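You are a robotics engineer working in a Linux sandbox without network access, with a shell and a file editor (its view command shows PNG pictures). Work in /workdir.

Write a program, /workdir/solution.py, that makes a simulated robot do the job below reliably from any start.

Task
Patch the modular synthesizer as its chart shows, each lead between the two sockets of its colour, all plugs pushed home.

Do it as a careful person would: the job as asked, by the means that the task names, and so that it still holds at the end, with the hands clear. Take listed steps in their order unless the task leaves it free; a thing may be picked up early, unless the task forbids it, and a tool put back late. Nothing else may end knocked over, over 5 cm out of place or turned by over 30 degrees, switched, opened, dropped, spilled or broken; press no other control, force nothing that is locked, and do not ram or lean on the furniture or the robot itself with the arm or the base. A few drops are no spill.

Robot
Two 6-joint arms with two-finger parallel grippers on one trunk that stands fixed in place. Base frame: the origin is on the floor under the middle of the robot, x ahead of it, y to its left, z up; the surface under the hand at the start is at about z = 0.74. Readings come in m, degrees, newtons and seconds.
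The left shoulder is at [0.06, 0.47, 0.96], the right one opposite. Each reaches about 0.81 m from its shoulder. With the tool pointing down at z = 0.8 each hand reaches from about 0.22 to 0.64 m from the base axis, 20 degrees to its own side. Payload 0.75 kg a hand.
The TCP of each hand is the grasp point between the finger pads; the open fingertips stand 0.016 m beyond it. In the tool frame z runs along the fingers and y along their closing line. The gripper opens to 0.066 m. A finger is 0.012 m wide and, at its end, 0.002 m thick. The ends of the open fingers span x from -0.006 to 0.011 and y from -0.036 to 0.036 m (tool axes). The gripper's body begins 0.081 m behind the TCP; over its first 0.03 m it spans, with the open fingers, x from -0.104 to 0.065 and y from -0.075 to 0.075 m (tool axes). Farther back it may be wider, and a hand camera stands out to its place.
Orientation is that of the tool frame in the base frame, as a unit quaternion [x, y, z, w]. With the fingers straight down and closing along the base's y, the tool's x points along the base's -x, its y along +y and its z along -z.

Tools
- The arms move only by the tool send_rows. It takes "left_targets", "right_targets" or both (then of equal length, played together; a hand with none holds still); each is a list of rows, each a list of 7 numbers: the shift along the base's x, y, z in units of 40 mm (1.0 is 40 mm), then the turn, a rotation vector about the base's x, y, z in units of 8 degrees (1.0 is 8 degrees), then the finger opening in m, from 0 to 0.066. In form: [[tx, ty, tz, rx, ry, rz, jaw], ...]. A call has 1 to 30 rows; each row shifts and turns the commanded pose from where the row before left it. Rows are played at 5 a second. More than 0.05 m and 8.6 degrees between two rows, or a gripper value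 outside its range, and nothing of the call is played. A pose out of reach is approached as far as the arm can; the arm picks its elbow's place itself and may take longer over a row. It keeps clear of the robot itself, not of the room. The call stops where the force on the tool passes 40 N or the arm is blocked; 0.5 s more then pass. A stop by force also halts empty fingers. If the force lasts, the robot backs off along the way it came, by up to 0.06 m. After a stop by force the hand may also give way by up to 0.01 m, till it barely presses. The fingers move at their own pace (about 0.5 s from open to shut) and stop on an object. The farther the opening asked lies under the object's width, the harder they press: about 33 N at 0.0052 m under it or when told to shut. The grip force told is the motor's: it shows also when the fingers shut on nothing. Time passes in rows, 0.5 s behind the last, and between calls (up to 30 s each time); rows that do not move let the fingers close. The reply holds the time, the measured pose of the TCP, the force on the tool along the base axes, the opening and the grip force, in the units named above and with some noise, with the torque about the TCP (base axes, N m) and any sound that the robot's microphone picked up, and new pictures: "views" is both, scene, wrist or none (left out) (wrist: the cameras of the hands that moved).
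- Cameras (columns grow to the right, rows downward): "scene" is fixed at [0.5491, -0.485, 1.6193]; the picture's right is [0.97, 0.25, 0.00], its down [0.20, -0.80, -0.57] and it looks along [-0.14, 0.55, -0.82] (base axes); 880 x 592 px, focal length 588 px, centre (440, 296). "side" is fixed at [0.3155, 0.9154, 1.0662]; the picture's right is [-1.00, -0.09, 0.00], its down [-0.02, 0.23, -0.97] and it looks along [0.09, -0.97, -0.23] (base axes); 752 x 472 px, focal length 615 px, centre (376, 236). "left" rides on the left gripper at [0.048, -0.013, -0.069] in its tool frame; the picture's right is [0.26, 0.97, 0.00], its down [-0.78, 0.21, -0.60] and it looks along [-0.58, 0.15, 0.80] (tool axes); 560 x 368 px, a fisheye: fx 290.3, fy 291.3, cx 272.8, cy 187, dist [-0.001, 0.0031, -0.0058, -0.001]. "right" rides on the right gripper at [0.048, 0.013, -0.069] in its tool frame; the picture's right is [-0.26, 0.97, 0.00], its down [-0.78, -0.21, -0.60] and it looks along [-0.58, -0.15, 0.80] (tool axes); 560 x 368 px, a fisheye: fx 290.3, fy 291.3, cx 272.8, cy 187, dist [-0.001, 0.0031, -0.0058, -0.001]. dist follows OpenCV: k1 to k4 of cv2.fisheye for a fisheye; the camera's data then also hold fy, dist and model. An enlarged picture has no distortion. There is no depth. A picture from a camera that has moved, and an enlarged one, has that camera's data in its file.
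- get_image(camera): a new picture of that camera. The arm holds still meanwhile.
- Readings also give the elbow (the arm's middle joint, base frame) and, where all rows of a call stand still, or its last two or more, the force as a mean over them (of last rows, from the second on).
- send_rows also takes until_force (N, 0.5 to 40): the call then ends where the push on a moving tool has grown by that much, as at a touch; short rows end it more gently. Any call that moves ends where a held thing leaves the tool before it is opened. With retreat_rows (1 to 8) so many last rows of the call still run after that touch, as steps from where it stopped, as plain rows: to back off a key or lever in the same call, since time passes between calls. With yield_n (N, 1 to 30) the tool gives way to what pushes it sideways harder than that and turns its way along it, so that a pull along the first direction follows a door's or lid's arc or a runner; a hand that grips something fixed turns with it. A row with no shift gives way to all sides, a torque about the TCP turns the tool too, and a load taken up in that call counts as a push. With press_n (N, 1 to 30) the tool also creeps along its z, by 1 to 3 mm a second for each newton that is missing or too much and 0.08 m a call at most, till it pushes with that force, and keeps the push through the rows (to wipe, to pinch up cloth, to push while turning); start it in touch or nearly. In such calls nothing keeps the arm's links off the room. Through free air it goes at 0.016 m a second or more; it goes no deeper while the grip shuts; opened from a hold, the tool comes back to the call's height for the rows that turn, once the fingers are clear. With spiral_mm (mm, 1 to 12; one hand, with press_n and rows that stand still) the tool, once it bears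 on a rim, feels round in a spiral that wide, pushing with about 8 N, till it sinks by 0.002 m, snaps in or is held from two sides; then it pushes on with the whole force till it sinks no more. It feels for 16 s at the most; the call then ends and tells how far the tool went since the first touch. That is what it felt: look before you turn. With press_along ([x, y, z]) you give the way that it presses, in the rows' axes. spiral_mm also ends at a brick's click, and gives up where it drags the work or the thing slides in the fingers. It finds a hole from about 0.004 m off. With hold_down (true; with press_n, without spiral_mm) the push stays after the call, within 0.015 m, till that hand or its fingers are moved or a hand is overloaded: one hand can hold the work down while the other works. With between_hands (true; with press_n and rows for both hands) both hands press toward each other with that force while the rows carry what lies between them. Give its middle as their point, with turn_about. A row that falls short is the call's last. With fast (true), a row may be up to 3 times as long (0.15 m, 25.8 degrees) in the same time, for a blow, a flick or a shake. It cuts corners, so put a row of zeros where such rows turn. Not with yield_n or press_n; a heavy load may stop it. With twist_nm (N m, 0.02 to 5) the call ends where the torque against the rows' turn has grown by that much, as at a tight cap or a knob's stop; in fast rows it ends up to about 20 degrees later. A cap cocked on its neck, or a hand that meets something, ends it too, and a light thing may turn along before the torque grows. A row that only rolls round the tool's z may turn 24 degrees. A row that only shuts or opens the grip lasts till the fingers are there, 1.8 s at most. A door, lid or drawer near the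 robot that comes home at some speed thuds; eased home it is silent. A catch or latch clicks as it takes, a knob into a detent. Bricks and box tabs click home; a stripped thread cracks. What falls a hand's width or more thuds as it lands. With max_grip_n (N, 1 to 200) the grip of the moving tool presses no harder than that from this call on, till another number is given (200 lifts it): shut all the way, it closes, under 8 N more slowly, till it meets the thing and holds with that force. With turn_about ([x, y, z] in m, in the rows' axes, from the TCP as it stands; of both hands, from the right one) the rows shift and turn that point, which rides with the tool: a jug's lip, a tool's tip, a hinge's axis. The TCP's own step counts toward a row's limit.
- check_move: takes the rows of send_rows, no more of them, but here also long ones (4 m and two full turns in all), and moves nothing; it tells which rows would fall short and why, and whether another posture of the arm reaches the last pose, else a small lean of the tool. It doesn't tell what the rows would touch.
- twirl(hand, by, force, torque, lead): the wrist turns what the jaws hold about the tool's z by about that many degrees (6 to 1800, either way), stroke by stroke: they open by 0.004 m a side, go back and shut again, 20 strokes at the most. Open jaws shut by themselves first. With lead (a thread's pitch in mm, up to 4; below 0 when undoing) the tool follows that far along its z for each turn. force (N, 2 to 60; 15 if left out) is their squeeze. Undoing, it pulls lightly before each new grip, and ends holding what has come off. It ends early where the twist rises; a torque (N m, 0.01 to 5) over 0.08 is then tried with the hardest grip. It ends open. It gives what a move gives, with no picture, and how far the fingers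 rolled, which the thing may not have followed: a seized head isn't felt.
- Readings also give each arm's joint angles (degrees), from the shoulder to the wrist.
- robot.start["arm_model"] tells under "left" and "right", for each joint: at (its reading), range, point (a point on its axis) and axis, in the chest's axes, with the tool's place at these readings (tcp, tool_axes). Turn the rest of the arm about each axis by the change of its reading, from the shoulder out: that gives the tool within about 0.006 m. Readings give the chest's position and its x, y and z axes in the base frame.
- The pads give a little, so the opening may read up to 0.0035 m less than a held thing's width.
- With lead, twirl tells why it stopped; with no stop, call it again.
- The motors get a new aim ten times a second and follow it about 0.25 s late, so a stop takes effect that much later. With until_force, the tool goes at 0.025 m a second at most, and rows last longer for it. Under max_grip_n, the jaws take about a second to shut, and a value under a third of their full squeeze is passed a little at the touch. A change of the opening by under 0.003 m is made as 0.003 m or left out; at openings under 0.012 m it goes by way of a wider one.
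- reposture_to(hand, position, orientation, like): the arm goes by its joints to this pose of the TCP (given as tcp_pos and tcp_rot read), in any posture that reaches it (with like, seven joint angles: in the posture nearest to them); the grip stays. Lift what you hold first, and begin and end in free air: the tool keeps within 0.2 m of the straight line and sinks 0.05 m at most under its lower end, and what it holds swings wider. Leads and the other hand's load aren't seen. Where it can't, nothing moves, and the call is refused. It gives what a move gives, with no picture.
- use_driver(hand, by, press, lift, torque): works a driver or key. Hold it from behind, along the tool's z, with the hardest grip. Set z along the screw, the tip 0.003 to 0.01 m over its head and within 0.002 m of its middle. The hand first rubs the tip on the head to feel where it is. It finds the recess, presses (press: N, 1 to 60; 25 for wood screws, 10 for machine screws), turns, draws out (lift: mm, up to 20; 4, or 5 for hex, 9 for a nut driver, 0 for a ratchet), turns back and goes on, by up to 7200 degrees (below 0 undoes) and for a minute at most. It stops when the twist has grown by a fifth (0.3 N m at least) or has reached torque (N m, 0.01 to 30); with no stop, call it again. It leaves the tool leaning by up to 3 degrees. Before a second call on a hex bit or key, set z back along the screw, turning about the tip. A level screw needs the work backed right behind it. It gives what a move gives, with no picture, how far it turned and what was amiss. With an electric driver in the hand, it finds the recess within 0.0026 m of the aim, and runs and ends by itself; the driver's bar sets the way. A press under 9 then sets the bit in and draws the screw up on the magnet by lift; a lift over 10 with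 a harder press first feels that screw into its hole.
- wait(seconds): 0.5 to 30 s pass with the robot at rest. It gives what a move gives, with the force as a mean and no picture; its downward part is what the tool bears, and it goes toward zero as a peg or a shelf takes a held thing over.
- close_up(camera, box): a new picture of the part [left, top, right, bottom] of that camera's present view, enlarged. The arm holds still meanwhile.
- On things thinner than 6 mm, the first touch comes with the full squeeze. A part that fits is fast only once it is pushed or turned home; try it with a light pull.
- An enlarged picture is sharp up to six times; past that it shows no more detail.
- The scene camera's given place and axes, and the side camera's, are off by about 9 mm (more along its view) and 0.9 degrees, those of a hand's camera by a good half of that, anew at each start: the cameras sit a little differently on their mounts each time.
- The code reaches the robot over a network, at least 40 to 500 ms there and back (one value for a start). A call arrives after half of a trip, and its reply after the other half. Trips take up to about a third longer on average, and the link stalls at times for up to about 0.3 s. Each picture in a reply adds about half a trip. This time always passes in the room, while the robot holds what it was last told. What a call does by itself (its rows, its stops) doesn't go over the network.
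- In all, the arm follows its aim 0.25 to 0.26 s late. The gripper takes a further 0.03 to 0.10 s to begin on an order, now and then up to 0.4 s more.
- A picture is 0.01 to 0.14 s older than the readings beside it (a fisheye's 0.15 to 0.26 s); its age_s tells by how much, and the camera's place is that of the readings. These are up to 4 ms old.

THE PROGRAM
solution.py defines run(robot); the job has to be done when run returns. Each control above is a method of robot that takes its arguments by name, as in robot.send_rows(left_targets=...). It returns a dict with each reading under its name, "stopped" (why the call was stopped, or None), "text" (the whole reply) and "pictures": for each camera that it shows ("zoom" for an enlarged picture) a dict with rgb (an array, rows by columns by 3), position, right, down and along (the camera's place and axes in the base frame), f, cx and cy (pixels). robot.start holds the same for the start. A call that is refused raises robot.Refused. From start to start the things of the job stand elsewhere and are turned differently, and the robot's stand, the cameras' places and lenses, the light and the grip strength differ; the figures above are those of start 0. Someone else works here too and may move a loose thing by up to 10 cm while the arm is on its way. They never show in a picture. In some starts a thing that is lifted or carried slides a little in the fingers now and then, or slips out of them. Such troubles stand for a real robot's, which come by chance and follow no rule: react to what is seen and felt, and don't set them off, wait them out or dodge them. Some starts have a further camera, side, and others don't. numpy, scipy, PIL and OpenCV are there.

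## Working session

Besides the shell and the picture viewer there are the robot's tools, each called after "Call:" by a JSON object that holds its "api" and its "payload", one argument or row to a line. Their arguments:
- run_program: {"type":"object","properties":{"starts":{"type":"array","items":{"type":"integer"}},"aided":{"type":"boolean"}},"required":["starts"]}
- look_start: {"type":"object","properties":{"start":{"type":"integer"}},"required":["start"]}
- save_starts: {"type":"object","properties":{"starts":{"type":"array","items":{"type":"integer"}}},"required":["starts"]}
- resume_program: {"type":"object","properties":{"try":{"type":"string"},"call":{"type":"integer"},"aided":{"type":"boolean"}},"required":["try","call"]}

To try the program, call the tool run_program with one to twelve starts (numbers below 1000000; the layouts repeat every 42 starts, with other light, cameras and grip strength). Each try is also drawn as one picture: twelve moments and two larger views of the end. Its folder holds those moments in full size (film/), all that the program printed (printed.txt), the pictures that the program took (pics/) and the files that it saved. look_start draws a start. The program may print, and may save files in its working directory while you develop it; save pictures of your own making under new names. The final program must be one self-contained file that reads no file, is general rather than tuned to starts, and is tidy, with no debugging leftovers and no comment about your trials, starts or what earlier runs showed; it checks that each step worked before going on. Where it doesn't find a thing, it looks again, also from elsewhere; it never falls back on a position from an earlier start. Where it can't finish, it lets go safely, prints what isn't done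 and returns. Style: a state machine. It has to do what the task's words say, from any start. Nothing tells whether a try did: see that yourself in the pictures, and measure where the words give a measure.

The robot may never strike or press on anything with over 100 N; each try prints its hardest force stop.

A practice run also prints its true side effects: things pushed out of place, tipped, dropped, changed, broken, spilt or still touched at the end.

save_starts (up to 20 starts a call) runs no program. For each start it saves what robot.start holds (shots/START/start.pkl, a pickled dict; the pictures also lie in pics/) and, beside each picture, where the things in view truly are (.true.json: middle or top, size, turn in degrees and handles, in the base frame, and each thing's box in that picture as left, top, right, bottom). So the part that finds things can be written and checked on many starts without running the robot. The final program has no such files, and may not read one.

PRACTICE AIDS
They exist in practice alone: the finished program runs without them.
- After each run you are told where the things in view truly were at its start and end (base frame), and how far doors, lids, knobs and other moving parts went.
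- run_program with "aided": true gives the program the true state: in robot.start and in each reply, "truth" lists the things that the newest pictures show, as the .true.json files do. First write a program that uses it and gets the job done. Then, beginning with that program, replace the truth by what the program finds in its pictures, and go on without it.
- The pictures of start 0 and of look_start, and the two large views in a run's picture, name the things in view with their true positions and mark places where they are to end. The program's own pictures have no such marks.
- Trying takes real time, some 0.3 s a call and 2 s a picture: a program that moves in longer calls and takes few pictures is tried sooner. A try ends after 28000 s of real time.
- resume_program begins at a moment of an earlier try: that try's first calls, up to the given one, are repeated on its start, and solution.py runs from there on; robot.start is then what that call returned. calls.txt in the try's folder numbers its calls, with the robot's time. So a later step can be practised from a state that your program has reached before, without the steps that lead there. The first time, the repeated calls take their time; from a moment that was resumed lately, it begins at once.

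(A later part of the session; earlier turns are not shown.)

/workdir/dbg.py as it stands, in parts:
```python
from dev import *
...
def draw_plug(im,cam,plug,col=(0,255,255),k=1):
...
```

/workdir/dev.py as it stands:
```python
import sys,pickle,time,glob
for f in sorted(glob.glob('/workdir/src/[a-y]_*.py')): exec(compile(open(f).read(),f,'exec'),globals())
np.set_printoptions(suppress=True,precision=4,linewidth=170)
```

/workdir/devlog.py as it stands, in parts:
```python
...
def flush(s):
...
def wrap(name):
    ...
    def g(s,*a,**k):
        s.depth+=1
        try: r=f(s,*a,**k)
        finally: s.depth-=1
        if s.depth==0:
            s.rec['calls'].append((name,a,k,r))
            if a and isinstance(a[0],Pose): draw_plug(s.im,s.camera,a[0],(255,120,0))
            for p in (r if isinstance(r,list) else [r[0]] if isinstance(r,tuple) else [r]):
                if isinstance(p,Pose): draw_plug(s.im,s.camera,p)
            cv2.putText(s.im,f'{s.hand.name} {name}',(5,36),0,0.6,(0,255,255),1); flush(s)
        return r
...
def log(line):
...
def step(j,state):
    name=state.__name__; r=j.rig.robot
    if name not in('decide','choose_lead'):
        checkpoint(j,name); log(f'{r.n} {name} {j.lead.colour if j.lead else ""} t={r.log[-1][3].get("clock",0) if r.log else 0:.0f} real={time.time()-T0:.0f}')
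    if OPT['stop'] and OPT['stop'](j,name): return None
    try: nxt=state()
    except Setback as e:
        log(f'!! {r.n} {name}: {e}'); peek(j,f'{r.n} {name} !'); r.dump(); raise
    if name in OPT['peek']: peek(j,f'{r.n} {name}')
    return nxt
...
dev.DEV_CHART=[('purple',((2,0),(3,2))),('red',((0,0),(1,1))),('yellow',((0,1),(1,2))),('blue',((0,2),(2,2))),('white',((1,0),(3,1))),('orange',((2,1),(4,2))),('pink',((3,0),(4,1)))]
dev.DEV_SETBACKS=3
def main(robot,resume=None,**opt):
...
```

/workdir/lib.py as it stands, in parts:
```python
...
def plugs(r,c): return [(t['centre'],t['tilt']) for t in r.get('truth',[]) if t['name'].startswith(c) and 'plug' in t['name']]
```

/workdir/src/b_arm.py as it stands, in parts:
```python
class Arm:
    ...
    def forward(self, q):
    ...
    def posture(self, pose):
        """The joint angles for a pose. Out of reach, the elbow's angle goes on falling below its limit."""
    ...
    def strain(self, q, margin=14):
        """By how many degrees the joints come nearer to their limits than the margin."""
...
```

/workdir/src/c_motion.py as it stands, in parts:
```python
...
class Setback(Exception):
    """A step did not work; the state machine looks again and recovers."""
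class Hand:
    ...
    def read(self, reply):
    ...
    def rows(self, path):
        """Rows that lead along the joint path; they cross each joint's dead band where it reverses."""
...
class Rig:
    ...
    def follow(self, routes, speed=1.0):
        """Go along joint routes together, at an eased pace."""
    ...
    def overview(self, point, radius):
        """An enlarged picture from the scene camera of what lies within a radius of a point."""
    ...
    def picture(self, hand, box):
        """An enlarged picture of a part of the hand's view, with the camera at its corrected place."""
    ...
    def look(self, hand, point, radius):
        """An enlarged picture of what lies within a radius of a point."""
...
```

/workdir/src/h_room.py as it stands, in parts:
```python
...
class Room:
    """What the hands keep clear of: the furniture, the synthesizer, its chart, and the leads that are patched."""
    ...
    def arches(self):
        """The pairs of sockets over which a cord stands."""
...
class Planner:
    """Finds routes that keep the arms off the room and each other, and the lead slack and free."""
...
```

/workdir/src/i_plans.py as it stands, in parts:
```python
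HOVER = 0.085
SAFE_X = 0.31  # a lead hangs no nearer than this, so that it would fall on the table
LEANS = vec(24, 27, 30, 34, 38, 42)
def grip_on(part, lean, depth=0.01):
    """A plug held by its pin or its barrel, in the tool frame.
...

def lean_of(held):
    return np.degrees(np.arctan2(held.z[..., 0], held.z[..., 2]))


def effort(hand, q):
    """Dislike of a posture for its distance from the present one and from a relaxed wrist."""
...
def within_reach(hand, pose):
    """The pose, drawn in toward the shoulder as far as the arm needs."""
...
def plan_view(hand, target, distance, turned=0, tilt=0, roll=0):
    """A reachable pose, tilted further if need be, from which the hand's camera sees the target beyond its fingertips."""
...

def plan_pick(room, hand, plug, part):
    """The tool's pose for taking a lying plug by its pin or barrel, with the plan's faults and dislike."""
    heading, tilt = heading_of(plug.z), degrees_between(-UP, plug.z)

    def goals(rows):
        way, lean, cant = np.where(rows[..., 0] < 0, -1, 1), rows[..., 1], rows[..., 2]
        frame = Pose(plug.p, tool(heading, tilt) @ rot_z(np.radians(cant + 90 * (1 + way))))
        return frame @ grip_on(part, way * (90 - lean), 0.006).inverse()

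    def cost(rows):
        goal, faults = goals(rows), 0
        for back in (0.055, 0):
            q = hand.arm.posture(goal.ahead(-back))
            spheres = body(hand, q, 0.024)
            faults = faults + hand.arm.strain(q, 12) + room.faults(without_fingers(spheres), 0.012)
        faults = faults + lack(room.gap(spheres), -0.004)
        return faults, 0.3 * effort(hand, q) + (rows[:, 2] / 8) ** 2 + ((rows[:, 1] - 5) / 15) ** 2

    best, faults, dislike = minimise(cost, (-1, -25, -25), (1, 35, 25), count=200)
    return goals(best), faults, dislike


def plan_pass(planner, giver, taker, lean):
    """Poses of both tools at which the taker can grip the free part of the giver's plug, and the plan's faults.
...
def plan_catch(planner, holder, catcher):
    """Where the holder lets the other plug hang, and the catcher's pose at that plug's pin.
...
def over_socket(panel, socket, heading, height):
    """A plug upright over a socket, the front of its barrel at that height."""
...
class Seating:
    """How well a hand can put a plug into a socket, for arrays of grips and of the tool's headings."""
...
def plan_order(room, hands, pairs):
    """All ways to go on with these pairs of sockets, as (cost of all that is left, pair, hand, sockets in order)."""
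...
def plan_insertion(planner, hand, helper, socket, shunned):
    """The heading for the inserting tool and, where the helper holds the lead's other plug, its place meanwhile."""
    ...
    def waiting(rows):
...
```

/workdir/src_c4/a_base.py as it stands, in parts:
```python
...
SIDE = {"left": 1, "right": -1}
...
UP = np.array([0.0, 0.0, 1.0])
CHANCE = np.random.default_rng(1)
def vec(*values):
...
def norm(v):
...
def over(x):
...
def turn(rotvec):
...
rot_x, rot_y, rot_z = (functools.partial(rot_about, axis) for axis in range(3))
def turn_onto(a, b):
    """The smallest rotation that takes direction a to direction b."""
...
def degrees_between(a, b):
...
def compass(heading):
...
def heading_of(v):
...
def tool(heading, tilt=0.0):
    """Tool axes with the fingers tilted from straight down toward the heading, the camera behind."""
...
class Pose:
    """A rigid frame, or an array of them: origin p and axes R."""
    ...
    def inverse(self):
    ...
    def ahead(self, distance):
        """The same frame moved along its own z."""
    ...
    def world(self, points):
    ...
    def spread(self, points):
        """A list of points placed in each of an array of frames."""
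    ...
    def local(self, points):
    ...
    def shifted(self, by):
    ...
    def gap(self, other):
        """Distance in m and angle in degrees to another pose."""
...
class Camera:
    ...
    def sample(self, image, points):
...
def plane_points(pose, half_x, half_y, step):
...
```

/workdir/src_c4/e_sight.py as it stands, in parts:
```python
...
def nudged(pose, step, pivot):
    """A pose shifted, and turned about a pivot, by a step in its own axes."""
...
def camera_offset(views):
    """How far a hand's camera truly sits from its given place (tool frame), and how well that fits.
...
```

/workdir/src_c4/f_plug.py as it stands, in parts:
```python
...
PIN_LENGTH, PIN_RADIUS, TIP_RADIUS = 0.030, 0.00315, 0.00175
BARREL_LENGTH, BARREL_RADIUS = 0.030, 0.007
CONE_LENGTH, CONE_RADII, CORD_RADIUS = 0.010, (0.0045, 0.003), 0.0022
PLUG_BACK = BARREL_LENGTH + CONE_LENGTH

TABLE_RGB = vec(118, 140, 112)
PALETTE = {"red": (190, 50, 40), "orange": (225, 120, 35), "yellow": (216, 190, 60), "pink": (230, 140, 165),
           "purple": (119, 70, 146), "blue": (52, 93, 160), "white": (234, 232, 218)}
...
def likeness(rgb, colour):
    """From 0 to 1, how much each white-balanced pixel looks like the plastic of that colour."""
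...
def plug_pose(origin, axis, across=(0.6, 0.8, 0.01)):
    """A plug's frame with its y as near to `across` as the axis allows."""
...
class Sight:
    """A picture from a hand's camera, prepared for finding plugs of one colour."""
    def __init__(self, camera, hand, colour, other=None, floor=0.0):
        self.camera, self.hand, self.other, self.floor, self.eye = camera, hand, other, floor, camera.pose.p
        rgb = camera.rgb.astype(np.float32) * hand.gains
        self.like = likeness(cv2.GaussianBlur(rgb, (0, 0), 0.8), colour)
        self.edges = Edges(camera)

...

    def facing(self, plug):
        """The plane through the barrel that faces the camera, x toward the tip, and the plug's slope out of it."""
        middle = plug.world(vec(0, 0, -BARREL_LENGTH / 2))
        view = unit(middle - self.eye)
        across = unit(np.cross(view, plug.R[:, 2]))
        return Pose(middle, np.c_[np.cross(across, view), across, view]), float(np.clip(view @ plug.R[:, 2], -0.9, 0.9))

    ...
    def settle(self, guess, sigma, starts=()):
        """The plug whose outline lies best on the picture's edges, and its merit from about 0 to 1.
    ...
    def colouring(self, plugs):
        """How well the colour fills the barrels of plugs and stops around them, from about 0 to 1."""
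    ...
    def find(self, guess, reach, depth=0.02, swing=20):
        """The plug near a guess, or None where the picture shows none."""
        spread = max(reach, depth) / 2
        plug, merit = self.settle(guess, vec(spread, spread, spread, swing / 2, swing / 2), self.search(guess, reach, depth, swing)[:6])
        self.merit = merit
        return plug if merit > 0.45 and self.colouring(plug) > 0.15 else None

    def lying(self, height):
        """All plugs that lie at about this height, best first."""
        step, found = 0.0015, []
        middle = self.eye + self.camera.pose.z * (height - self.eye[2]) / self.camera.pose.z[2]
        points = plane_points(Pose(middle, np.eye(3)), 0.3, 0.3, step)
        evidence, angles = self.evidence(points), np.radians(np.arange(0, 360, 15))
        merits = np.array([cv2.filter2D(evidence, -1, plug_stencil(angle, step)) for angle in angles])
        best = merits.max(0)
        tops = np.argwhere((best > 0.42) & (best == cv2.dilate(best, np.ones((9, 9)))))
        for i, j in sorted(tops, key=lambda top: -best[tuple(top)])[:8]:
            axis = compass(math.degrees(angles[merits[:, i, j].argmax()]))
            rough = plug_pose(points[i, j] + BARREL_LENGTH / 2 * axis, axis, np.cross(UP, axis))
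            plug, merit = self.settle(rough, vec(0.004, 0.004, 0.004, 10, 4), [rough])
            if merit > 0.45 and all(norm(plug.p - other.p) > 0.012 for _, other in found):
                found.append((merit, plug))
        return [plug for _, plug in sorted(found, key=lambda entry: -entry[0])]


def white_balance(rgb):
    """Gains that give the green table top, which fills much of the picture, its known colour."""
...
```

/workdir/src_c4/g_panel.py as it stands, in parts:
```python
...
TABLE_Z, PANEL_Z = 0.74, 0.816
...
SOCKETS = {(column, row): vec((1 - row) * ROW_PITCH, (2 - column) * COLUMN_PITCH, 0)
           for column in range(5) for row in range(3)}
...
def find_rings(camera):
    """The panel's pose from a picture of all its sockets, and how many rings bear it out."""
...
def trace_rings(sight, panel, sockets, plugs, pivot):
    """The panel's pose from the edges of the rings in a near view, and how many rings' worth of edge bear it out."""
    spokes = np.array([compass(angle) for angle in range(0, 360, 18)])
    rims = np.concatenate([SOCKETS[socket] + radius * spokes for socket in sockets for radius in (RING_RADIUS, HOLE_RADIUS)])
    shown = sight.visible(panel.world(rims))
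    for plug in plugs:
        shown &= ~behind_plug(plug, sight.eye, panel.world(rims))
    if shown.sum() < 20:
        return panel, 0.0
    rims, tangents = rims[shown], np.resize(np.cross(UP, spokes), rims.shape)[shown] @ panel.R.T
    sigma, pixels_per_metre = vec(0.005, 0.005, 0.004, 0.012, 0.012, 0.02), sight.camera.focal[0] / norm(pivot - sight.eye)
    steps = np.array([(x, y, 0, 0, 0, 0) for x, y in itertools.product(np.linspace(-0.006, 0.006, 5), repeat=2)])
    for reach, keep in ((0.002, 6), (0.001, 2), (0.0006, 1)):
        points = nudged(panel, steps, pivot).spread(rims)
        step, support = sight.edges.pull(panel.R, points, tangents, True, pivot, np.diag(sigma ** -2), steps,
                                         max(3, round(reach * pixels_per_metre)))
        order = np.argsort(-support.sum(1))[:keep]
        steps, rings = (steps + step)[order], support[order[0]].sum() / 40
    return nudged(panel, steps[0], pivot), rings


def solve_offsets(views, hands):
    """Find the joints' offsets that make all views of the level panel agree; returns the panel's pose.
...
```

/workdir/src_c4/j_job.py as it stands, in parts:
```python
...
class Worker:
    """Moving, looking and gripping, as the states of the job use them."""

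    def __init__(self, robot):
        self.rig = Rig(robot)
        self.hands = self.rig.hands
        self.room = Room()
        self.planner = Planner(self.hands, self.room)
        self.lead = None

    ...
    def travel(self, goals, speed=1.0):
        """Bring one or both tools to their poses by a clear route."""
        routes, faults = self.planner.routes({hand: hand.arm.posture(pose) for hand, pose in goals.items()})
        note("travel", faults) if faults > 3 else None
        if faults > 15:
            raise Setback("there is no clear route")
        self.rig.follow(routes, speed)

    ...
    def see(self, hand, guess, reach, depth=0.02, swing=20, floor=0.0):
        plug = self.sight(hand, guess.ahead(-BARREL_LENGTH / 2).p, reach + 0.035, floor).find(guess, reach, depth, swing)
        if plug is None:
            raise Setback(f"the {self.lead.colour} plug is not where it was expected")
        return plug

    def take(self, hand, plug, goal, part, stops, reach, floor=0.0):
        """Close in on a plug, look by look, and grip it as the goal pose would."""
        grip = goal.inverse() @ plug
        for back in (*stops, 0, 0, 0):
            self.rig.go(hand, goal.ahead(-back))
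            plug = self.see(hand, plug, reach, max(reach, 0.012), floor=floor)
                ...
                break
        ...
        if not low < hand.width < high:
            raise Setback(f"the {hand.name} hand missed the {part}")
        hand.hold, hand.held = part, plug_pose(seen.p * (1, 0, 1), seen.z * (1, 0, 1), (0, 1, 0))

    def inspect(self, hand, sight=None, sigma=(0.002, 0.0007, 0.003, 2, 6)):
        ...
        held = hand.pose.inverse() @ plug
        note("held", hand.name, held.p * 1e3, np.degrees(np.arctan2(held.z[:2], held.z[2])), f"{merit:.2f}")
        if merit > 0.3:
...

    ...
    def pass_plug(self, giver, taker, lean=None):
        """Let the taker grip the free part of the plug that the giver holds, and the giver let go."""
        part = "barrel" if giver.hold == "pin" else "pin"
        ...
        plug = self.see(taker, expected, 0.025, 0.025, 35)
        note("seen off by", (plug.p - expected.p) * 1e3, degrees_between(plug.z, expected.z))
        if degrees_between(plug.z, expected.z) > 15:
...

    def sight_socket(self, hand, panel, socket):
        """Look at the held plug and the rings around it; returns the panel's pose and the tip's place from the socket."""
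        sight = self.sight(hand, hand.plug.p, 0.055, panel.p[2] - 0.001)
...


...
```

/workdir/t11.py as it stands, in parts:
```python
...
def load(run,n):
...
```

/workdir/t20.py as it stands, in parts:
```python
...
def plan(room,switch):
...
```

View /workdir/v/m.png

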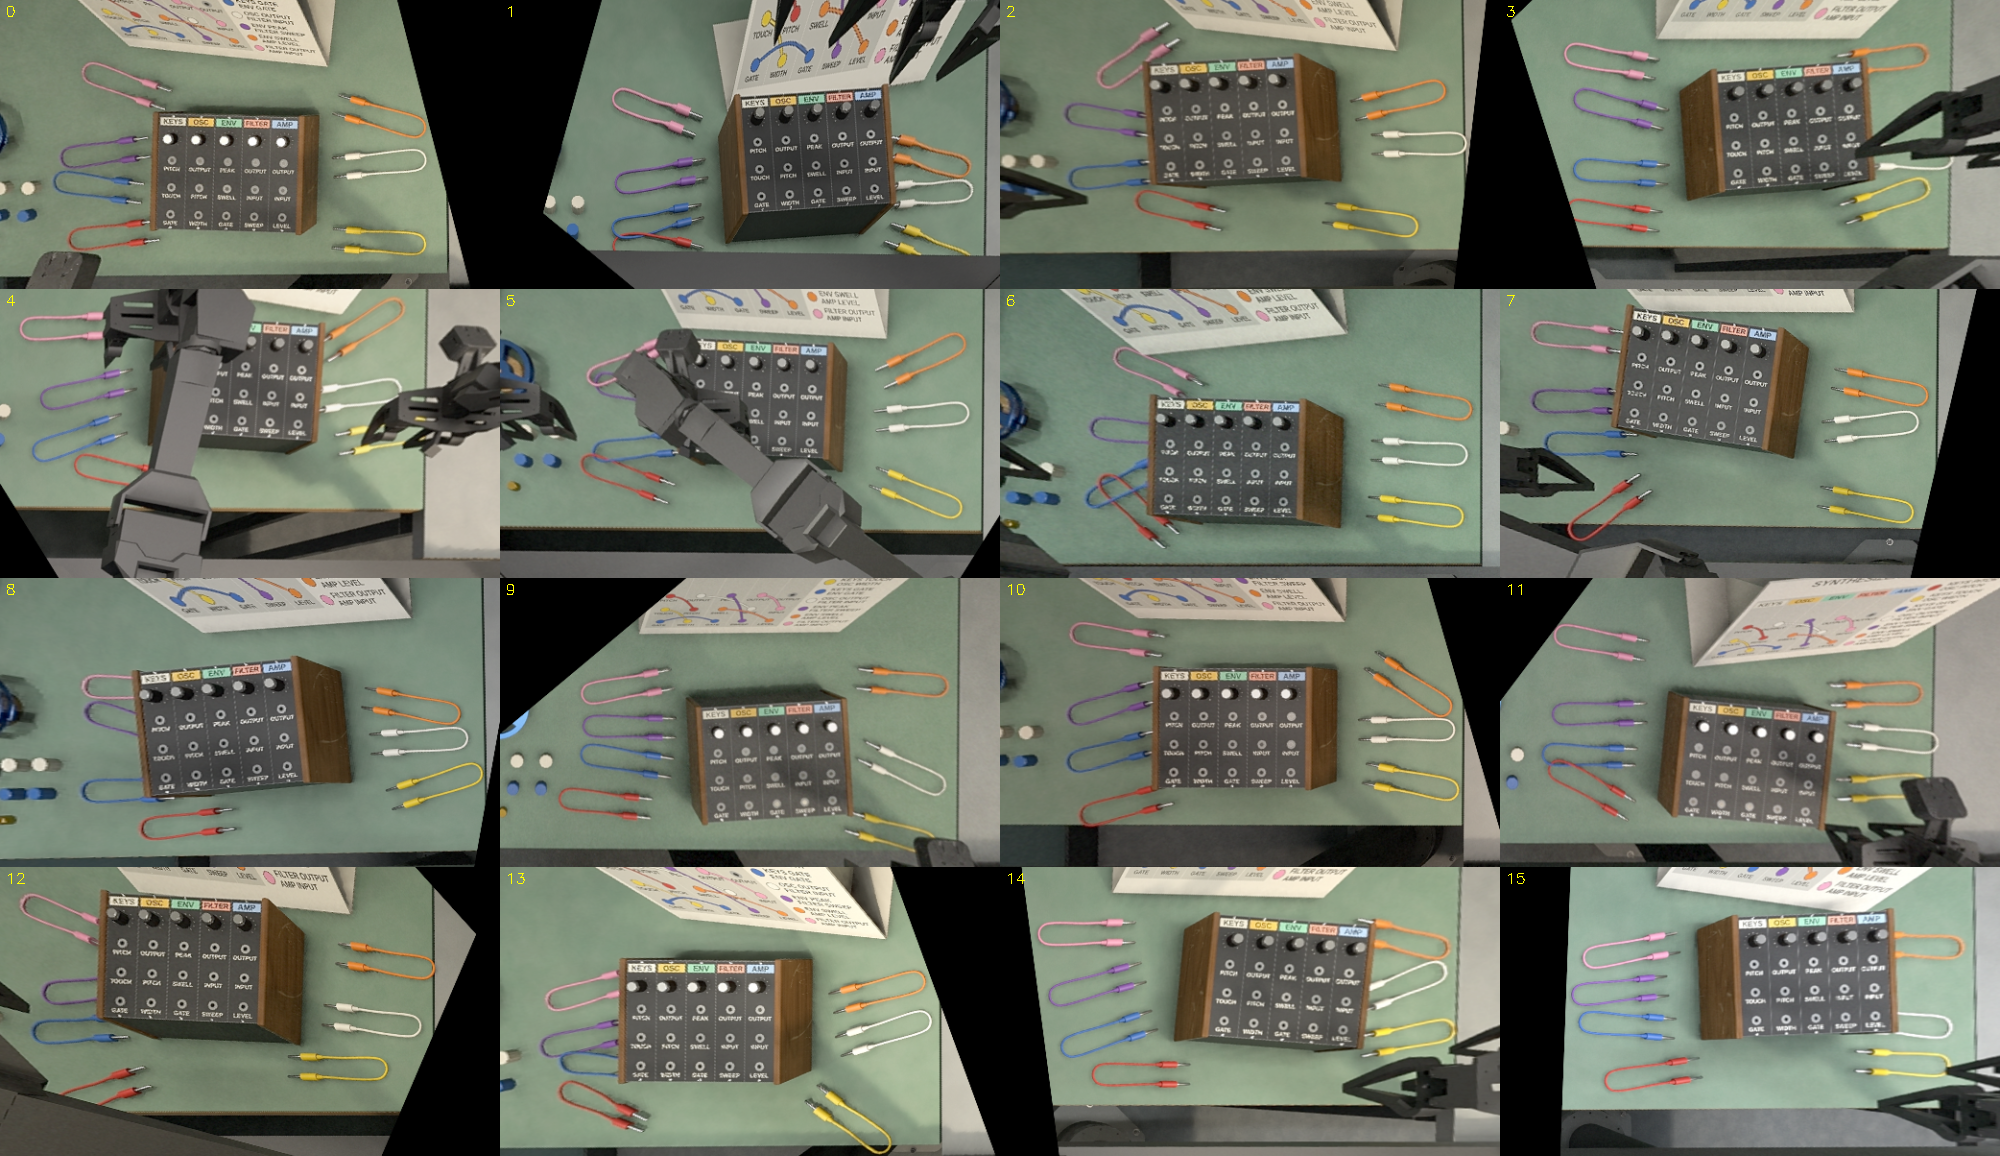

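```bash
cd /workdir && python - <<'E'
p='src/f_plug.py'; s=open(p).read()
s=s.replace('''        """The plug near a guess, or None where the picture shows none."""''','''        """The likeliest plug near a guess, and its merit."""''')
s=s.replace('''        self.merit = merit
        return plug if merit > 0.45 and self.colouring(plug) > 0.15 else None
''','''        return plug, merit * (self.colouring(plug) > 0.15)
''')
s=s.replace('''        rgb = camera.rgb.astype(np.float32) * hand.gains
        self.like = likeness(cv2.GaussianBlur(rgb, (0, 0), 0.8), colour)
''','''        self.colour, self.rgb = colour, cv2.GaussianBlur(camera.rgb.astype(np.float32) * hand.gains, (0, 0), 0.8)
        self.like = likeness(self.rgb, colour)
''')
s=s.replace('''    def facing(self, plug):''','''    def clutter(self, points):
        """From 0 to 1, how much leads of other colours show at the points."""
        rgb = self.camera.sample(self.rgb, points)
        return np.max([likeness(rgb, colour) for colour in PALETTE if colour != self.colour], axis=0)

    def facing(self, plug):''')
s=s.replace('''        """All plugs that lie at about this height, best first."""''','''        """All plugs that lie at about this height with their merits, best first."""''')
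s=s.replace("0.3, 0.3, step)","0.26, 0.26, step)")
s=s.replace('''            if merit > 0.45 and all(norm(plug.p - other.p) > 0.012 for _, other in found):
                found.append((merit, plug))
        return [plug for _, plug in sorted(found, key=lambda entry: -entry[0])]''','''            if merit > SEEN and all(norm(plug.p - other.p) > 0.012 for other, _ in found):
                found.append((plug, merit))
        return sorted(found, key=lambda entry: -entry[1])''')
s=s.replace("PLUG_BACK = BARREL_LENGTH + CONE_LENGTH\n","PLUG_BACK = BARREL_LENGTH + CONE_LENGTH\nSEEN = 0.45  # the merit from which a fitted plug is believed\n")
open(p,'w').write(s)

p='src/g_panel.py'; s=open(p).read()
s=s.replace("np.linspace(-0.006, 0.006, 5)","np.linspace(-0.009, 0.009, 7)")
open(p,'w').write(s)

p='src/i_plans.py'; s=open(p).read()
s=s.replace("def plan_pick(room, hand, plug, part):","def plan_pick(room, sight, hand, plug, part):")
s=s.replace('''        return faults, 0.3 * effort(hand, q) + (rows[:, 2] / 8) ** 2 + ((rows[:, 1] - 5) / 15) ** 2''','''        clutter = sight.clutter(goal.spread(sweep)).mean(-1)
        return faults, 0.3 * effort(hand, q) + (rows[:, 2] / 8) ** 2 + ((rows[:, 1] - 5) / 15) ** 2 + 30 * clutter''')
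s=s.replace('''    heading, tilt = heading_of(plug.z), degrees_between(-UP, plug.z)
''','''    heading, tilt = heading_of(plug.z), degrees_between(-UP, plug.z)
    sweep = plane_points(Pose((FINGER_X, 0, FINGER_TIP - 0.004), np.eye(3)), 0.006, 0.016, 0.003).reshape(-1, 3)
''')
s=s.replace('''def lean_of(''','''def swivelled(held, degrees):
    """A held plug after it has turned between the fingers."""
    return nudged(Pose(np.zeros(3), np.eye(3)), vec(0, 0, 0, 0, math.radians(degrees), 0), vec(FINGER_X, 0, FINGER_TIP - 0.008)) @ held


def following(goal, expected, seen):
    """A tool's goal at an expected plug, moved along to where the plug is seen."""
    spin = turn_onto(expected.z, seen.z)
    return Pose(seen.p + spin @ (goal.p - expected.p), spin @ goal.R)


def lean_of(''')
open(p,'w').write(s)
E
cat > src/j_work.py <<'E'
class Lead:
    """A lead of the chart, and how the work on it stands."""

    def __init__(self, colour, pair):
        self.colour, self.pair = colour, tuple(sorted(pair))
        self.sockets = self.pair  # in the order in which they are to be filled
        self.ways = {}  # for each hand as the inserter: the cost and the order of the sockets
        self.inserter = None
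        self.last_seen = None
        self.decoys = []  # places where a plug seemed to lie but could not be taken
        self.heading, self.shunned = None, []
        self.standing = None  # the panel's pose as the inserter sees it, while a plug stands in its socket
        self.setbacks = 0


class Worker:
    """Moving, looking and gripping, as the states of the job use them."""

    def __init__(self, robot):
        self.rig = Rig(robot)
        self.hands = self.rig.hands
        self.room = Room()
        self.planner = Planner(self.hands, self.room)
        self.lead = None

    def other(self, hand):
        return self.hands[self.hands[0] is hand]

    def travel(self, goals, speed=1.0):
        """Bring one or both tools to their poses by a clear route."""
        routes, faults = self.planner.routes({hand: hand.arm.posture(pose) for hand, pose in goals.items()})
        note("travel", faults) if faults > 3 else None
        if faults > 20:
            raise Setback("there is no clear route")
        self.rig.follow(routes, speed)
        for hand, goal in goals.items():
            if hand.pose.gap(goal)[0] > 0.025:
                raise Setback(f"the {hand.name} hand did not arrive")

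    def park(self, *hands):
        goals = {hand: Pose((0.33, 0.33 * SIDE[hand.name], 1.02), tool(0, 5)) for hand in hands}
        if any(hand.pose.gap(goal)[0] > 0.03 for hand, goal in goals.items()):
            self.travel(goals)

    def sight(self, hand, point, radius, floor=0.0):
        other = self.other(hand)
        return Sight(self.rig.look(hand, point, radius), hand, self.lead.colour, other if other.hold else None, floor)

    def see(self, hand, guess, reach, depth=0.02, swing=20, floor=0.0):
        """The plug near a guess, from a new picture."""
        plug, merit = self.sight(hand, guess.ahead(-BARREL_LENGTH / 2).p, reach + 0.035, floor).find(guess, reach, depth, swing)
        if merit < SEEN:
            raise Setback(f"the {self.lead.colour} plug is not where it was expected")
        return plug

    def see_held(self, hand, holder):
        """The plug in the other hand, however it has turned there."""
        sight, found = self.sight(hand, holder.plug.ahead(-0.005).p, 0.07), []
        for swing in (0, 30, -30, 60, -60, 90, -90):
            found.append(sight.find(holder.pose @ swivelled(holder.held, swing), 0.025, 0.025, 25))
            if found[-1][1] > SEEN + 0.15:
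                break
        plug, merit = max(found, key=lambda entry: entry[1])
        if merit < SEEN:
            raise Setback(f"the plug in the {holder.name} hand cannot be seen")
        return plug

    def inspect(self, hand, sight=None):
        """Measure how the held plug sits in the fingers. With no picture given, it may have turned far."""
        sigma, swings = ((0.001, 0.0005, 0.002, 1, 4), [0]) if sight else ((0.002, 0.0007, 0.003, 2, 6), [0, 18, -18, 36, -36])
        sight = sight or self.sight(hand, hand.plug.ahead(-0.01).p, 0.045)
        for swing in swings:
            plug, merit = sight.settle(hand.pose @ swivelled(hand.held, swing), vec(*sigma))
            held = hand.pose.inverse() @ plug
            if merit > (SEEN if swing else 0.3):
                hand.held = plug_pose(held.p, held.z, (0, 1, 0))
                break
        note("held", hand.name, hand.held.p * 1e3, lean_of(hand.held), f"{merit:.2f}", hand.width * 1e3)

    def take(self, hand, plug, goal, part, stops, reach, floor=0.0):
        """Close in on a plug, look by look, and grip it as the goal pose would."""
        grip = goal.inverse() @ plug
        for back in (*stops, 0, 0, 0):
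            self.rig.go(hand, goal.ahead(-back))
            plug = self.see(hand, plug, reach, max(reach, 0.012), floor=floor)
            axes = turn_onto(goal.R @ grip.z, plug.z) @ goal.R
            goal, reach = Pose(plug.p - axes @ grip.p, axes), max(reach / 2, 0.01)
            note("take", back * 1e3, goal.local(hand.pose.p) * 1e3, hand.pose.gap(goal)[1])
            if back == 0 and np.all(np.abs(goal.local(hand.pose.p)) < (0.002, 0.003, 0.002)):
                break
        seen = hand.pose.inverse() @ plug
        self.rig.grip(hand, 0, rows=2)
        low, high = (0.0038, 0.0075) if part == "pin" else (0.0105, 0.0145)
        note("width", hand.width * 1e3)
        if not low < hand.width < high:
            raise Setback(f"the {hand.name} hand missed the {part}")
        hand.hold, hand.held = part, plug_pose(seen.p * (1, 0, 1), seen.z * (1, 0, 1), (0, 1, 0))

    def let_go(self, hand, back=0.055):
        hand.hold = None
        self.rig.grip(hand, 0.026)
        self.rig.go(hand, within_reach(hand, hand.pose.ahead(-back)))

    def pass_plug(self, giver, taker, lean=None):
        """Let the taker grip the free part of the plug that the giver holds, and the giver let go."""
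        part = "barrel" if giver.hold == "pin" else "pin"
        self.inspect(giver)
        for _ in range(3):
            give, take, faults = plan_pass(self.planner, giver, taker, lean)
            note("pass", faults, (give @ giver.held).p * 1e3, (give @ giver.held).z)
            if faults > 30:
                raise Setback("there is no room to pass the plug")
            taker.jaw = 0.028
            self.travel({giver: give, taker: take.ahead(-0.055)}, 0.8)
            plug = self.see_held(taker, giver)
            turned = (lean_of(giver.pose.inverse() @ plug) - lean_of(giver.held) + 180) % 360 - 180
            note("seen off by", (plug.p - giver.plug.p) * 1e3, turned)
            if abs(turned) < 15:
                self.take(taker, plug, following(take, give @ giver.held, plug), part, (0.02,), 0.012)
                self.let_go(giver)
                self.inspect(taker)
                return
            giver.held = swivelled(giver.held, turned)
        raise Setback("the plug keeps turning in the fingers")

    def sight_socket(self, hand, panel, socket):
        """Look at the held plug and the rings around it; returns the panel's pose and the tip's place from the socket."""
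        sight = self.sight(hand, hand.plug.p, 0.06, panel.world(SOCKETS[socket])[2] - 0.001)
        self.inspect(hand, sight)
        sight.floor = 0.0
        free = [other for other in SOCKETS if other not in self.room.seated]
        traced, rings = trace_rings(sight, panel, free, [hand.plug], hand.plug.ahead(PIN_LENGTH).p)
        panel = traced if rings > 0.3 else panel
        tip = hand.plug.ahead(PIN_LENGTH).p - panel.world(SOCKETS[socket])
        note("tip", tip * 1e3, "rings", rings, "panel", (panel.world(SOCKETS[socket]) - self.room.panel.world(SOCKETS[socket])) * 1e3)
        return panel, tip, rings

    def climb(self, hand, height):
        """Lift a hand from among the cords, step by step; where one catches on it, go back down, turn and try again."""
        start = hand.pose
        for twist in (0, 25, -25, 50, -50):
            low = Pose(start.p, rot_z(math.radians(twist)) @ start.R)
            steps = [within_reach(hand, low.shifted(rise * UP)) for rise in np.linspace(0, height, 4)]
            if twist:
                self.rig.go(hand, start, steps[0])
            for step in steps[1:]:
                self.rig.go(hand, step)
                note("climb", twist, (step.p - hand.pose.p) * 1e3)
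                if hand.pose.gap(step)[0] > 0.01:
                    break
            else:
                return
        raise Setback(f"the {hand.name} hand is caught in a cord")
E
cat > src/k_job.py <<'E'
class Job(Worker):
    """The state machine: each state is a method that does one step and returns the next state.

    One hand, the inserter, puts in both plugs of a lead, holding each by its barrel. The other, the helper,
    holds plugs by the pin: it brings them to the inserter, and keeps the second while the first goes in.
    """

    def __init__(self, robot):
        super().__init__(robot)
        self.leads = []
        self.setbacks = 0

    def run(self, state=None):
        state = state or self.calibrate
        while state:
            try:
                state = self.step(state)
            except Setback as setback:
                print(f"{state.__name__}: {setback}")
                state = self.recover

    def step(self, state):
        return state()

    def open_sockets(self, lead=None):
        return [socket for socket in (lead or self.lead).sockets if socket not in self.room.seated]

    def calibrate(self):
        """Find where each hand's camera truly sits, from its view of its own fingertips."""
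        self.park(*self.hands)
        for hand in self.hands:
            views = []
            for opening in (OPEN, 0.03):
                self.rig.grip(hand, opening)
                self.rig.wait(0.5)
                views.append((self.rig.picture(hand, (110, 40, 450, 340)), hand.pose, hand.width))
            hand.lens_shift, merit = camera_offset(views)
            hand.gains = white_balance(views[0][0].rgb)
            note("lens", hand.lens_shift * 1e3, f"{merit:.2f}", hand.gains)
            self.rig.grip(hand, OPEN)
        return self.survey

    def survey(self):
        """Look at the panel from several sides: that gives its place and the errors of the joints' readings."""
        target, views = vec(0.43, -0.04, PANEL_Z), []
        panel, count = find_rings(self.rig.overview(target, 0.3))
        note("overview", count, panel.p * 1e3)
        target[:2] = panel.p[:2] if count >= 12 else target[:2]
        for hand in self.hands[::-1]:
            wanted = len(views) + 4
            for turned, tilt, roll in ((0, 15, 0), (-45, 20, 20), (45, 20, -20), (0, 40, 0), (-25, 30, -15), (25, 30, 15), (0, 25, 0)):
                pose = plan_view(hand, target, 0.26, turned, tilt, roll)
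                if pose and len(views) < wanted:
                    self.travel({hand: pose})
                    panel, count = find_rings(self.rig.picture(hand, (40, 0, 520, 280)))
                    note("view", hand.name, turned, tilt, count)
                    if count >= 9 and not views:
                        target = panel.p
                    if count >= 14:
                        views.append((hand, hand.q - hand.offsets, hand.pose.inverse() @ panel))
                        self.room.panel = solve_offsets(views, self.hands)
                        target = self.room.panel.p
            self.park(hand)
            if len(views) < wanted - 2:
                raise Setback(f"the {hand.name} camera does not find the sockets")
        note("survey", self.room.panel.p * 1e3, heading_of(self.room.panel.R[:, 0]), *[np.degrees(h.offsets) for h in self.hands])
        return self.read_chart

    def read_chart(self):
        self.room.chart = (Pose((self.room.panel.p[0] + 0.2, -0.04, 0.74), np.eye(3)), (0, -0.25, 0), (0.2, 0.25, 0.26))
        self.leads = [Lead(colour, sockets) for colour, sockets in DEV_CHART]
        return self.choose_lead

    def choose_lead(self):
        """Choose the next lead so that the patched cords will be least in the way of those that follow."""
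        leads = {lead.pair: lead for lead in self.leads if self.open_sockets(lead) and lead.setbacks < 12}
        if not leads:
            return self.finish
        ways = plan_order(self.room, self.hands, list(leads))
        ways.sort(key=lambda way: way[0] + 2 * leads[way[1]].setbacks + 20 * len(self.open_sockets(leads[way[1]])))
        lead = self.lead = leads[ways[0][1]]
        lead.ways = {hand: (cost, sockets) for cost, pair, hand, sockets in ways[::-1] if pair == lead.pair}
        seated = [socket for socket in lead.pair if socket in self.room.seated]
        self.planner.anchor = over_socket(self.room.panel, seated[0], 0, 0) if seated else None
        return self.pick

    def decide(self):
        """Choose the next step from what the hands hold."""
        lead = self.lead
        if lead.standing:
            return self.push_home if lead.inserter.hold else self.regrip
        if not any(hand.hold for hand in self.hands):
            return self.choose_lead
        inserter, helper = lead.inserter, self.other(lead.inserter)
        if not inserter.hold:
            return self.hand_over
        if self.grip_serves():
            return self.insert if helper.hold or self.planner.anchor else self.catch
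        if helper.hold:
            return self.let_hang
        return self.hand_back if inserter.hold == "barrel" else self.catch

    def seating_costs(self, held=None):
        """The costs of filling the next socket, for each lean (or this grip alone) and heading."""
        anchor = self.planner.anchor
        return Seating(self.room, self.lead.inserter, self.open_sockets()[0], held).cost(self.room.arches(), anchor and anchor.p)

    def grip_serves(self):
        hand = self.lead.inserter
        fingertips = hand.held.local(vec(FINGER_X, 0, FINGER_TIP))
        return (hand.hold == "barrel" and 12 < lean_of(hand.held) < 50 and -0.024 < fingertips[2] < -0.0045
                and self.seating_costs(hand.held).min() < self.seating_costs().min() + 10)

    def find_lead(self):
        """Look for the lead's loose plugs: where they were last seen, then all round the box."""
        lead = self.lead
        places = [self.room.panel.world(vec(x, y, TABLE_Z - PANEL_Z)) for x, y in ((0.02, 0.27), (0.02, -0.27), (-0.16, 0))]
        for place in ([] if lead.last_seen is None else [lead.last_seen]) + places:
            hand = min(self.hands, key=lambda hand: norm(place - hand.arm.shoulder))
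            self.park(self.other(hand))
            hand.jaw = OPEN
            self.travel({hand: plan_view(hand, place, 0.28)})
            camera = self.rig.picture(hand, (40, 0, 520, 300))
            for other in self.leads:
                if other.last_seen is None and other is not lead:
                    found = Sight(camera, hand, other.colour).lying(TABLE_Z + BARREL_RADIUS)
                    other.last_seen = found[0][0].p if len(found) > 1 else None
            sight = Sight(camera, hand, lead.colour)
            found = [(plug, merit) for plug, merit in sight.lying(TABLE_Z + BARREL_RADIUS)
                     if sum(norm(plug.p - decoy) < 0.02 for decoy in lead.decoys) < 2]
            note("lying", *[np.r_[plug.p * 1e3, heading_of(plug.z), merit * 100] for plug, merit in found])
            if found:
                return sight, found[:2]
        lead.decoys = []
        raise Setback(f"the {lead.colour} lead is nowhere to be seen")

    def pick(self):
        """Lift the lead by one plug; best is the helper at a pin, or else the inserter at a barrel."""
        lead, plans, (sight, found) = self.lead, [], self.find_lead()
        for (plug, merit), hand, part in itertools.product(found, self.hands, ("pin", "barrel")):
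            goal, faults, dislike = plan_pick(self.room, sight, hand, plug, part)
            dislike += 2 * faults + 5 * over(0.8 - merit) + 3 * (part == "barrel") + 4 * sum(norm(plug.p - decoy) < 0.02 for decoy in lead.decoys)
            for inserter, (cost, _) in lead.ways.items():
                direct = (hand is inserter) == (part == "barrel")
                if faults < 15 and (direct or not self.planner.anchor):
                    plans.append((dislike + cost + 10 * (not direct), inserter, hand, part, plug, goal, faults))
        if not plans:
            lead.decoys += [plug.p for plug, _ in found]
            raise Setback(f"the {lead.colour} lead lies out of reach")
        _, lead.inserter, hand, part, plug, goal, faults = min(plans, key=lambda plan: plan[0])
        lead.sockets, lead.last_seen = lead.ways[lead.inserter][1], plug.p
        lead.decoys.append(plug.p)
        note("pick", hand.name, part, faults, "inserter", lead.inserter.name, lead.sockets)
        self.park(self.other(hand))
        hand.jaw = 0.024 if part == "pin" else 0.03
        self.travel({hand: goal.ahead(-0.055)})
        self.take(hand, plug, goal, part, (0.055, 0.018), 0.016)
        self.rig.go(hand, within_reach(hand, hand.pose.shifted(0.05 * UP)))
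        if not self.planner.anchor:
            self.rig.go(hand, within_reach(hand, hand.pose.shifted(vec(over(SAFE_X - hand.pose.p[0]), 0, 0.27))))
        return self.decide

    def hand_back(self):
        """The inserter holds the plug at an angle that does not serve: the helper takes it by the pin."""
        self.pass_plug(self.lead.inserter, self.other(self.lead.inserter))
        return self.decide

    def hand_over(self):
        """The inserter takes the plug from the helper, at the lean that its socket asks for."""
        lean = LEANS[self.seating_costs().min(1).argmin()]
        self.pass_plug(self.other(self.lead.inserter), self.lead.inserter, lean)
        return self.decide

    def catch(self):
        """The helper takes the hanging plug by its pin, so that it cannot fall on the panel."""
        holder = self.lead.inserter
        catcher = self.other(holder)
        hold, goal, plug, faults = plan_catch(self.planner, holder, catcher)
        note("catch", faults, (hold.p - holder.pose.p) * 1e3, plug.p * 1e3)
        catcher.jaw = 0.04
        self.travel({catcher: goal.ahead(-0.1)} | ({holder: hold} if hold.gap(holder.pose)[0] > 0.005 else {}), 0.8)
        self.rig.wait(6)
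        seen = self.see(catcher, plug, 0.06, 0.05, 30)
        note("hanging off by", (seen.p - plug.p) * 1e3, seen.z)
        catcher.jaw = 0.03
        self.take(catcher, seen, following(goal, plug, seen), "pin", (0.04,), 0.025)
        return self.decide

    def let_hang(self):
        """Both hands hold a plug, but the inserter's grip does not serve: it lets its plug hang."""
        hand = self.lead.inserter
        hold, goal, _, faults = plan_catch(self.planner, self.other(hand), hand)
        note("let hang", faults)
        self.travel({hand: goal, self.other(hand): hold}, 0.8)
        self.let_go(hand)
        return self.decide

    def insert(self):
        """Carry the plug over its socket; the helper comes along with the other one."""
        lead, socket, panel = self.lead, self.open_sockets()[0], self.room.panel
        hand, helper = lead.inserter, self.other(lead.inserter)
        lead.heading, waiting, faults = plan_insertion(self.planner, hand, helper, socket, lead.shunned)
        lead.shunned.append(lead.heading)
        note("insert", socket, faults, "heading", lead.heading, (waiting.p - panel.world(SOCKETS[socket])) * 1e3)
        if not helper.hold:
            self.park(helper)
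        goals = {hand: over_socket(panel, socket, lead.heading, HOVER) @ hand.held.inverse()}
        self.travel(goals | ({helper: waiting} if helper.hold else {}), 0.8)
        self.inspect(hand)
        return self.find_hole if self.grip_serves() else self.decide

    def find_hole(self):
        """Lower the pin onto the socket by sight; where it lands on the rim, lift it and aim again."""
        lead, socket, panel = self.lead, self.open_sockets()[0], self.room.panel
        hand, aside = lead.inserter, np.zeros(3)

        def aim(height):
            return over_socket(panel, socket, lead.heading, PIN_LENGTH + height).shifted(aside) @ hand.held.inverse()

        for attempt in range(8):
            for height in (0.018, 0.01) if attempt == 0 else (0.01,):
                self.rig.go(hand, hand.pose.shifted(over(aim(0.004).p[2] - hand.pose.p[2]) * UP), aim(height))
                panel, tip, rings = self.sight_socket(hand, panel, socket)
            if rings < 0.3:
                raise Setback("the socket cannot be seen")
            self.rig.go(hand, aim(0.003), aim(-0.005), speed=0.3)
            for _ in range(4):
                above = tip[2]
                panel, tip, _ = self.sight_socket(hand, panel, socket)
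                if norm(tip[:2]) > (0.0035 if tip[2] < -0.002 else 0.0017) or tip[2] > above - 0.001:
                    break
                if tip[2] < -0.011:
                    lead.standing = panel
                    return self.push_home
                self.rig.go(hand, hand.pose.shifted((-0.016 - tip[2] if tip[2] < -0.003 else -0.005) * UP))
            aside = CHANCE.normal(size=3) * (0.0007, 0.0007, 0) * (attempt > 1)
        raise Setback("the pin does not find the hole")

    def push_home(self):
        """Push the plug that stands in its socket till it snaps in, let go, and see that it is home."""
        lead, hand, socket = self.lead, self.lead.inserter, self.open_sockets()[0]
        snaps, spot = self.rig.snaps, lead.standing.world(SOCKETS[socket])
        upright = hand.pose.shifted((spot - hand.plug.ahead(-0.02).p) * (1, 1, 0))
        for force in (15, 20, 20, 24, 27):
            self.rig.push_down(hand, upright.shifted((hand.pose.p - upright.p) * UP), force)
            note("push", force, (hand.plug.p - spot) * 1e3, self.rig.snaps - snaps)
            if self.rig.snaps > snaps or hand.plug.p[2] < spot[2] - 0.004:
                break
        self.rig.go(hand, hand.pose)
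        self.let_go(hand, 0.03)
        plug, merit = self.standing_plug()
        note("after", (plug.p - spot) * 1e3, f"{merit:.2f}")
        if self.rig.snaps == snaps and (merit < SEEN or plug.p[2] > spot[2] + 0.002):
            raise Setback("the plug is not home")
        self.room.seated[socket], lead.standing, lead.shunned = lead.colour, None, []
        self.planner.anchor = over_socket(self.room.panel, socket, 0, 0) if self.open_sockets() else None
        self.climb(hand, 0.06)
        return self.decide

    def standing_plug(self):
        """The plug in the socket at hand as the inserter sees it, and its merit."""
        lead = self.lead
        guess = over_socket(lead.standing, self.open_sockets()[0], lead.heading, 0.006)
        sight = self.sight(lead.inserter, guess.p, 0.05, guess.p[2] - 0.007)
        return sight.settle(guess, vec(0.0015, 0.0015, 0.006, 2, 2))

    def regrip(self):
        """Take the plug that stands in its socket by the barrel again."""
        lead, (plug, merit) = self.lead, self.standing_plug()
        if merit < SEEN:
            lead.standing = None
            raise Setback("the plug is no longer in its socket")
        goal = Pose(plug.p, tool(lead.heading)) @ grip_on("barrel", lean_of(lead.inserter.held)).inverse()
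        self.take(lead.inserter, plug, goal, "barrel", (), 0.008, lead.standing.p[2])
        return self.push_home

    def recover(self):
        """Draw back from whatever went wrong, and start again from what the hands hold."""
        self.setbacks += 1
        if self.setbacks > DEV_SETBACKS or not self.lead:
            return None
        self.lead.setbacks += 1
        for hand in self.hands:
            with contextlib.suppress(Setback):
                if not hand.hold and hand.jaw < OPEN:
                    self.let_go(hand, 0.03)
                if hand.pose.p[2] < PANEL_Z + HOVER and not (self.lead.standing and hand is self.lead.inserter):
                    self.climb(hand, min(PANEL_Z + HOVER + 0.02 - hand.pose.p[2], 0.07))
        return self.decide

    def finish(self):
        self.park(*self.hands)
        return None
E
rm src/j_job.py; sed -i '1i import contextlib' src/a_base.py
python - <<'E'
p='/workdir/devlog.py'; s=open(p).read()
s=s.replace('''            for p in (r if isinstance(r,list) else [r[0]] if isinstance(r,tuple) else [r]):
                if isinstance(p,Pose): draw_plug(s.im,s.camera,p)
            cv2.putText(s.im,f'{s.hand.name} {name}',(5,36),0,0.6,(0,255,255),1); flush(s)''','''            for p,m in (r if isinstance(r,list) else [r]): draw_plug(s.im,s.camera,p,(0,255,255) if m>0.3 else (0,0,255))
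            cv2.putText(s.im,f'{s.hand.name} {name} '+('' if isinstance(r,list) else f'{r[1]:.2f}'),(5,16+20*len(s.rec['calls'])),0,0.6,(0,255,255),1); flush(s)''')
s=s.replace('''t={r.log[-1][3].get("clock",0) if r.log else 0:.0f}''','''t={max([l[3].get("clock",0) for l in r.log[-4:]],default=0):.0f}''')
s=s.replace("dev.DEV_SETBACKS=3","dev.DEV_SETBACKS=8")
open(p,'w').write(s)
E
cat > fake.py <<'E'
"offline kinematic check of the planning over many layouts"
import dev,json,sys
from dbg import *
dev.DEV_CHART=[('purple',((2,0),(3,2))),('red',((0,0),(1,1))),('yellow',((0,1),(1,2))),('blue',((0,2),(2,2))),('white',((1,0),(3,1))),('orange',((2,1),(4,2))),('pink',((3,0),(4,1)))]
dev.DEV_SETBACKS=10
OUT=[]
def note(*a):
    if a[0] in('travel','pass','catch','let hang') and a[1]>2: OUT.append(f'{a[0]}:{a[1]:.0f}')
    if a[0]=='insert': OUT.append(f'{a[1][0]}{a[1][1]}@{a[4]:.0f}'+(f':{a[2]:.0f}' if a[2]>2 else ''))
    if a[0]=='pick': OUT.append(f'\n   {J.lead.colour} {a[1][0]}{a[2]}>{a[5][0]}'+(f':{a[3]:.0f}' if a[3]>2 else ''))
dev.note=note
class FRig(Rig):
    def play(s,paths):
        for h,p in paths.items():
            st=h.arm.strain(np.array(p),2).max()
            if st>0: OUT.append(f'LIMIT{st:.0f}')
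            h.q=p[-1]; h.pose=h.arm.forward(h.q); h.width=h.width if h.hold else h.jaw
    def wait(s,t): pass
    def grip(s,h,o,rows=1): h.jaw=o; h.width=o
    def push_down(s,h,pose,f):
        s.go(h,h.pose.shifted((PANEL_Z-h.plug.p[2])*UP)); s.snaps+=1
class F(Job):
    def __init__(s,n,rng):
        st=pickle.load(open(f'shots/{n%30}/start.pkl','rb')); super().__init__(NS(start=st)); s.rig.__class__=FRig; s.rng=rng
        s.room.panel=Pose((rng.uniform(.35,.51),rng.uniform(-.12,.04),PANEL_Z),rot_z(math.radians(rng.uniform(-9,9))))
        s.plugs={}
        for c,x,side in(('red',-.1,1),('blue',-.03,1),('purple',.05,1),('pink',.15,1),('yellow',-.1,-1),('white',.0,-1),('orange',.1,-1)):
            p=s.room.panel.world(vec(x+rng.uniform(-.04,.04),side*rng.uniform(.2,.28),0)); p[0]=np.clip(p[0],.24,.64); p[2]=.747; ax=compass(-90*side+rng.uniform(-35,35))
            s.plugs[c]=[(plug_pose(p+k*.02*np.cross(UP,ax),ax),.8) for k in(1,-1)]
    def step(s,state):
        try: return state()
        except Setback as e: OUT.append(f'!!{state.__name__}:{e}'); raise
    def calibrate(s): s.park(*s.hands); return s.read_chart
    def find_lead(s):
        f=s.plugs[s.lead.colour]; place=f[0][0].p; hand=min(s.hands,key=lambda h:norm(place-h.arm.shoulder)); s.park(s.other(hand)); hand.jaw=OPEN
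        s.travel({hand:plan_view(hand,place,0.28)}); return NS(clutter=lambda p:0*p[...,0]),f
    def jog(s,p,d,a): return plug_pose(p.p+s.rng.normal(size=3)*d,turn(s.rng.normal(size=3)*math.radians(a))@p.z)
    def see(s,hand,guess,reach,*a,**k): return s.jog(guess,0.015,4) if reach>0.05 else s.jog(guess,0.0005,0.5)
    def see_held(s,hand,holder): return s.jog(holder.plug,0.005,2)
    def inspect(s,*a): pass
    def take(s,hand,plug,goal,part,*a):
        g=s.rig.grip
        def grip(h,o,rows=1): h.jaw=0; h.width=0.0047 if part=='pin' else 0.0125
        s.rig.grip=grip
        try: super().take(hand,plug,goal,part,*a)
        finally: del s.rig.grip
        hand.held=swivelled(hand.held,s.rng.normal()*2)
    def sight_socket(s,hand,panel,socket): return panel,hand.plug.ahead(PIN_LENGTH).p-panel.world(SOCKETS[socket]),2
    def standing_plug(s): return over_socket(s.room.panel,s.open_sockets()[0],0,0),1
if __name__=='__main__':
    import io
    for n in range(int(sys.argv[1]),int(sys.argv[2])):
        t=time.time(); J=F(n,np.random.default_rng(n)); OUT.clear()
        with contextlib.redirect_stdout(io.StringIO()): J.run()
        txt=' '.join(OUT)
        if len(sys.argv)<4: txt=' '.join(l for l in txt.split('\n') if ':' in l or 'LIMIT' in l)
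        print(n,np.round(J.room.panel.p[:2],2),len(J.room.seated),f'{time.time()-t:.0f}s',txt,flush=True)
E
OMP_NUM_THREADS=1 timeout 550 python fake.py 0 2 v
```

```text
0 [ 0.45 -0.08] 14 95s 
   white rbarrel>r 10@81 31@41 
   purple lpin>r 20@116 32@54 
   pink lbarrel>r 30@100 41@43 
   orange rbarrel>r 21@-33 42@27 
   red lbarrel>l 00@-42 11@-33 
   yellow rpin>l 12@-66 01@-76 
   blue lbarrel>l 22@-14 02@-50
1 [0.43 0.03] 14 101s 
   pink lpin>r 30@46 41@48 
   purple lbarrel>l 20@-42 32@-51 
   white rpin>l 31@-69 10@-50 
   orange rpin>l 21@-47 42@-4 
   red lbarrel>l 00@-61 11@-29 
   yellow rpin>l 12@-67 01@-68 
   blue lbarrel>l 22@-5 02@-44
```

```bash
cd /workdir && cat > solution.py <<'E'
import sys; sys.path.insert(0,'/workdir')
from devlog import *
def run(robot): main(robot,peek=('push_home',))
E
(OMP_NUM_THREADS=1 nice -n 19 python fake.py 2 16 > fake.out 2>&1 &)
```

```text
(no output)
```

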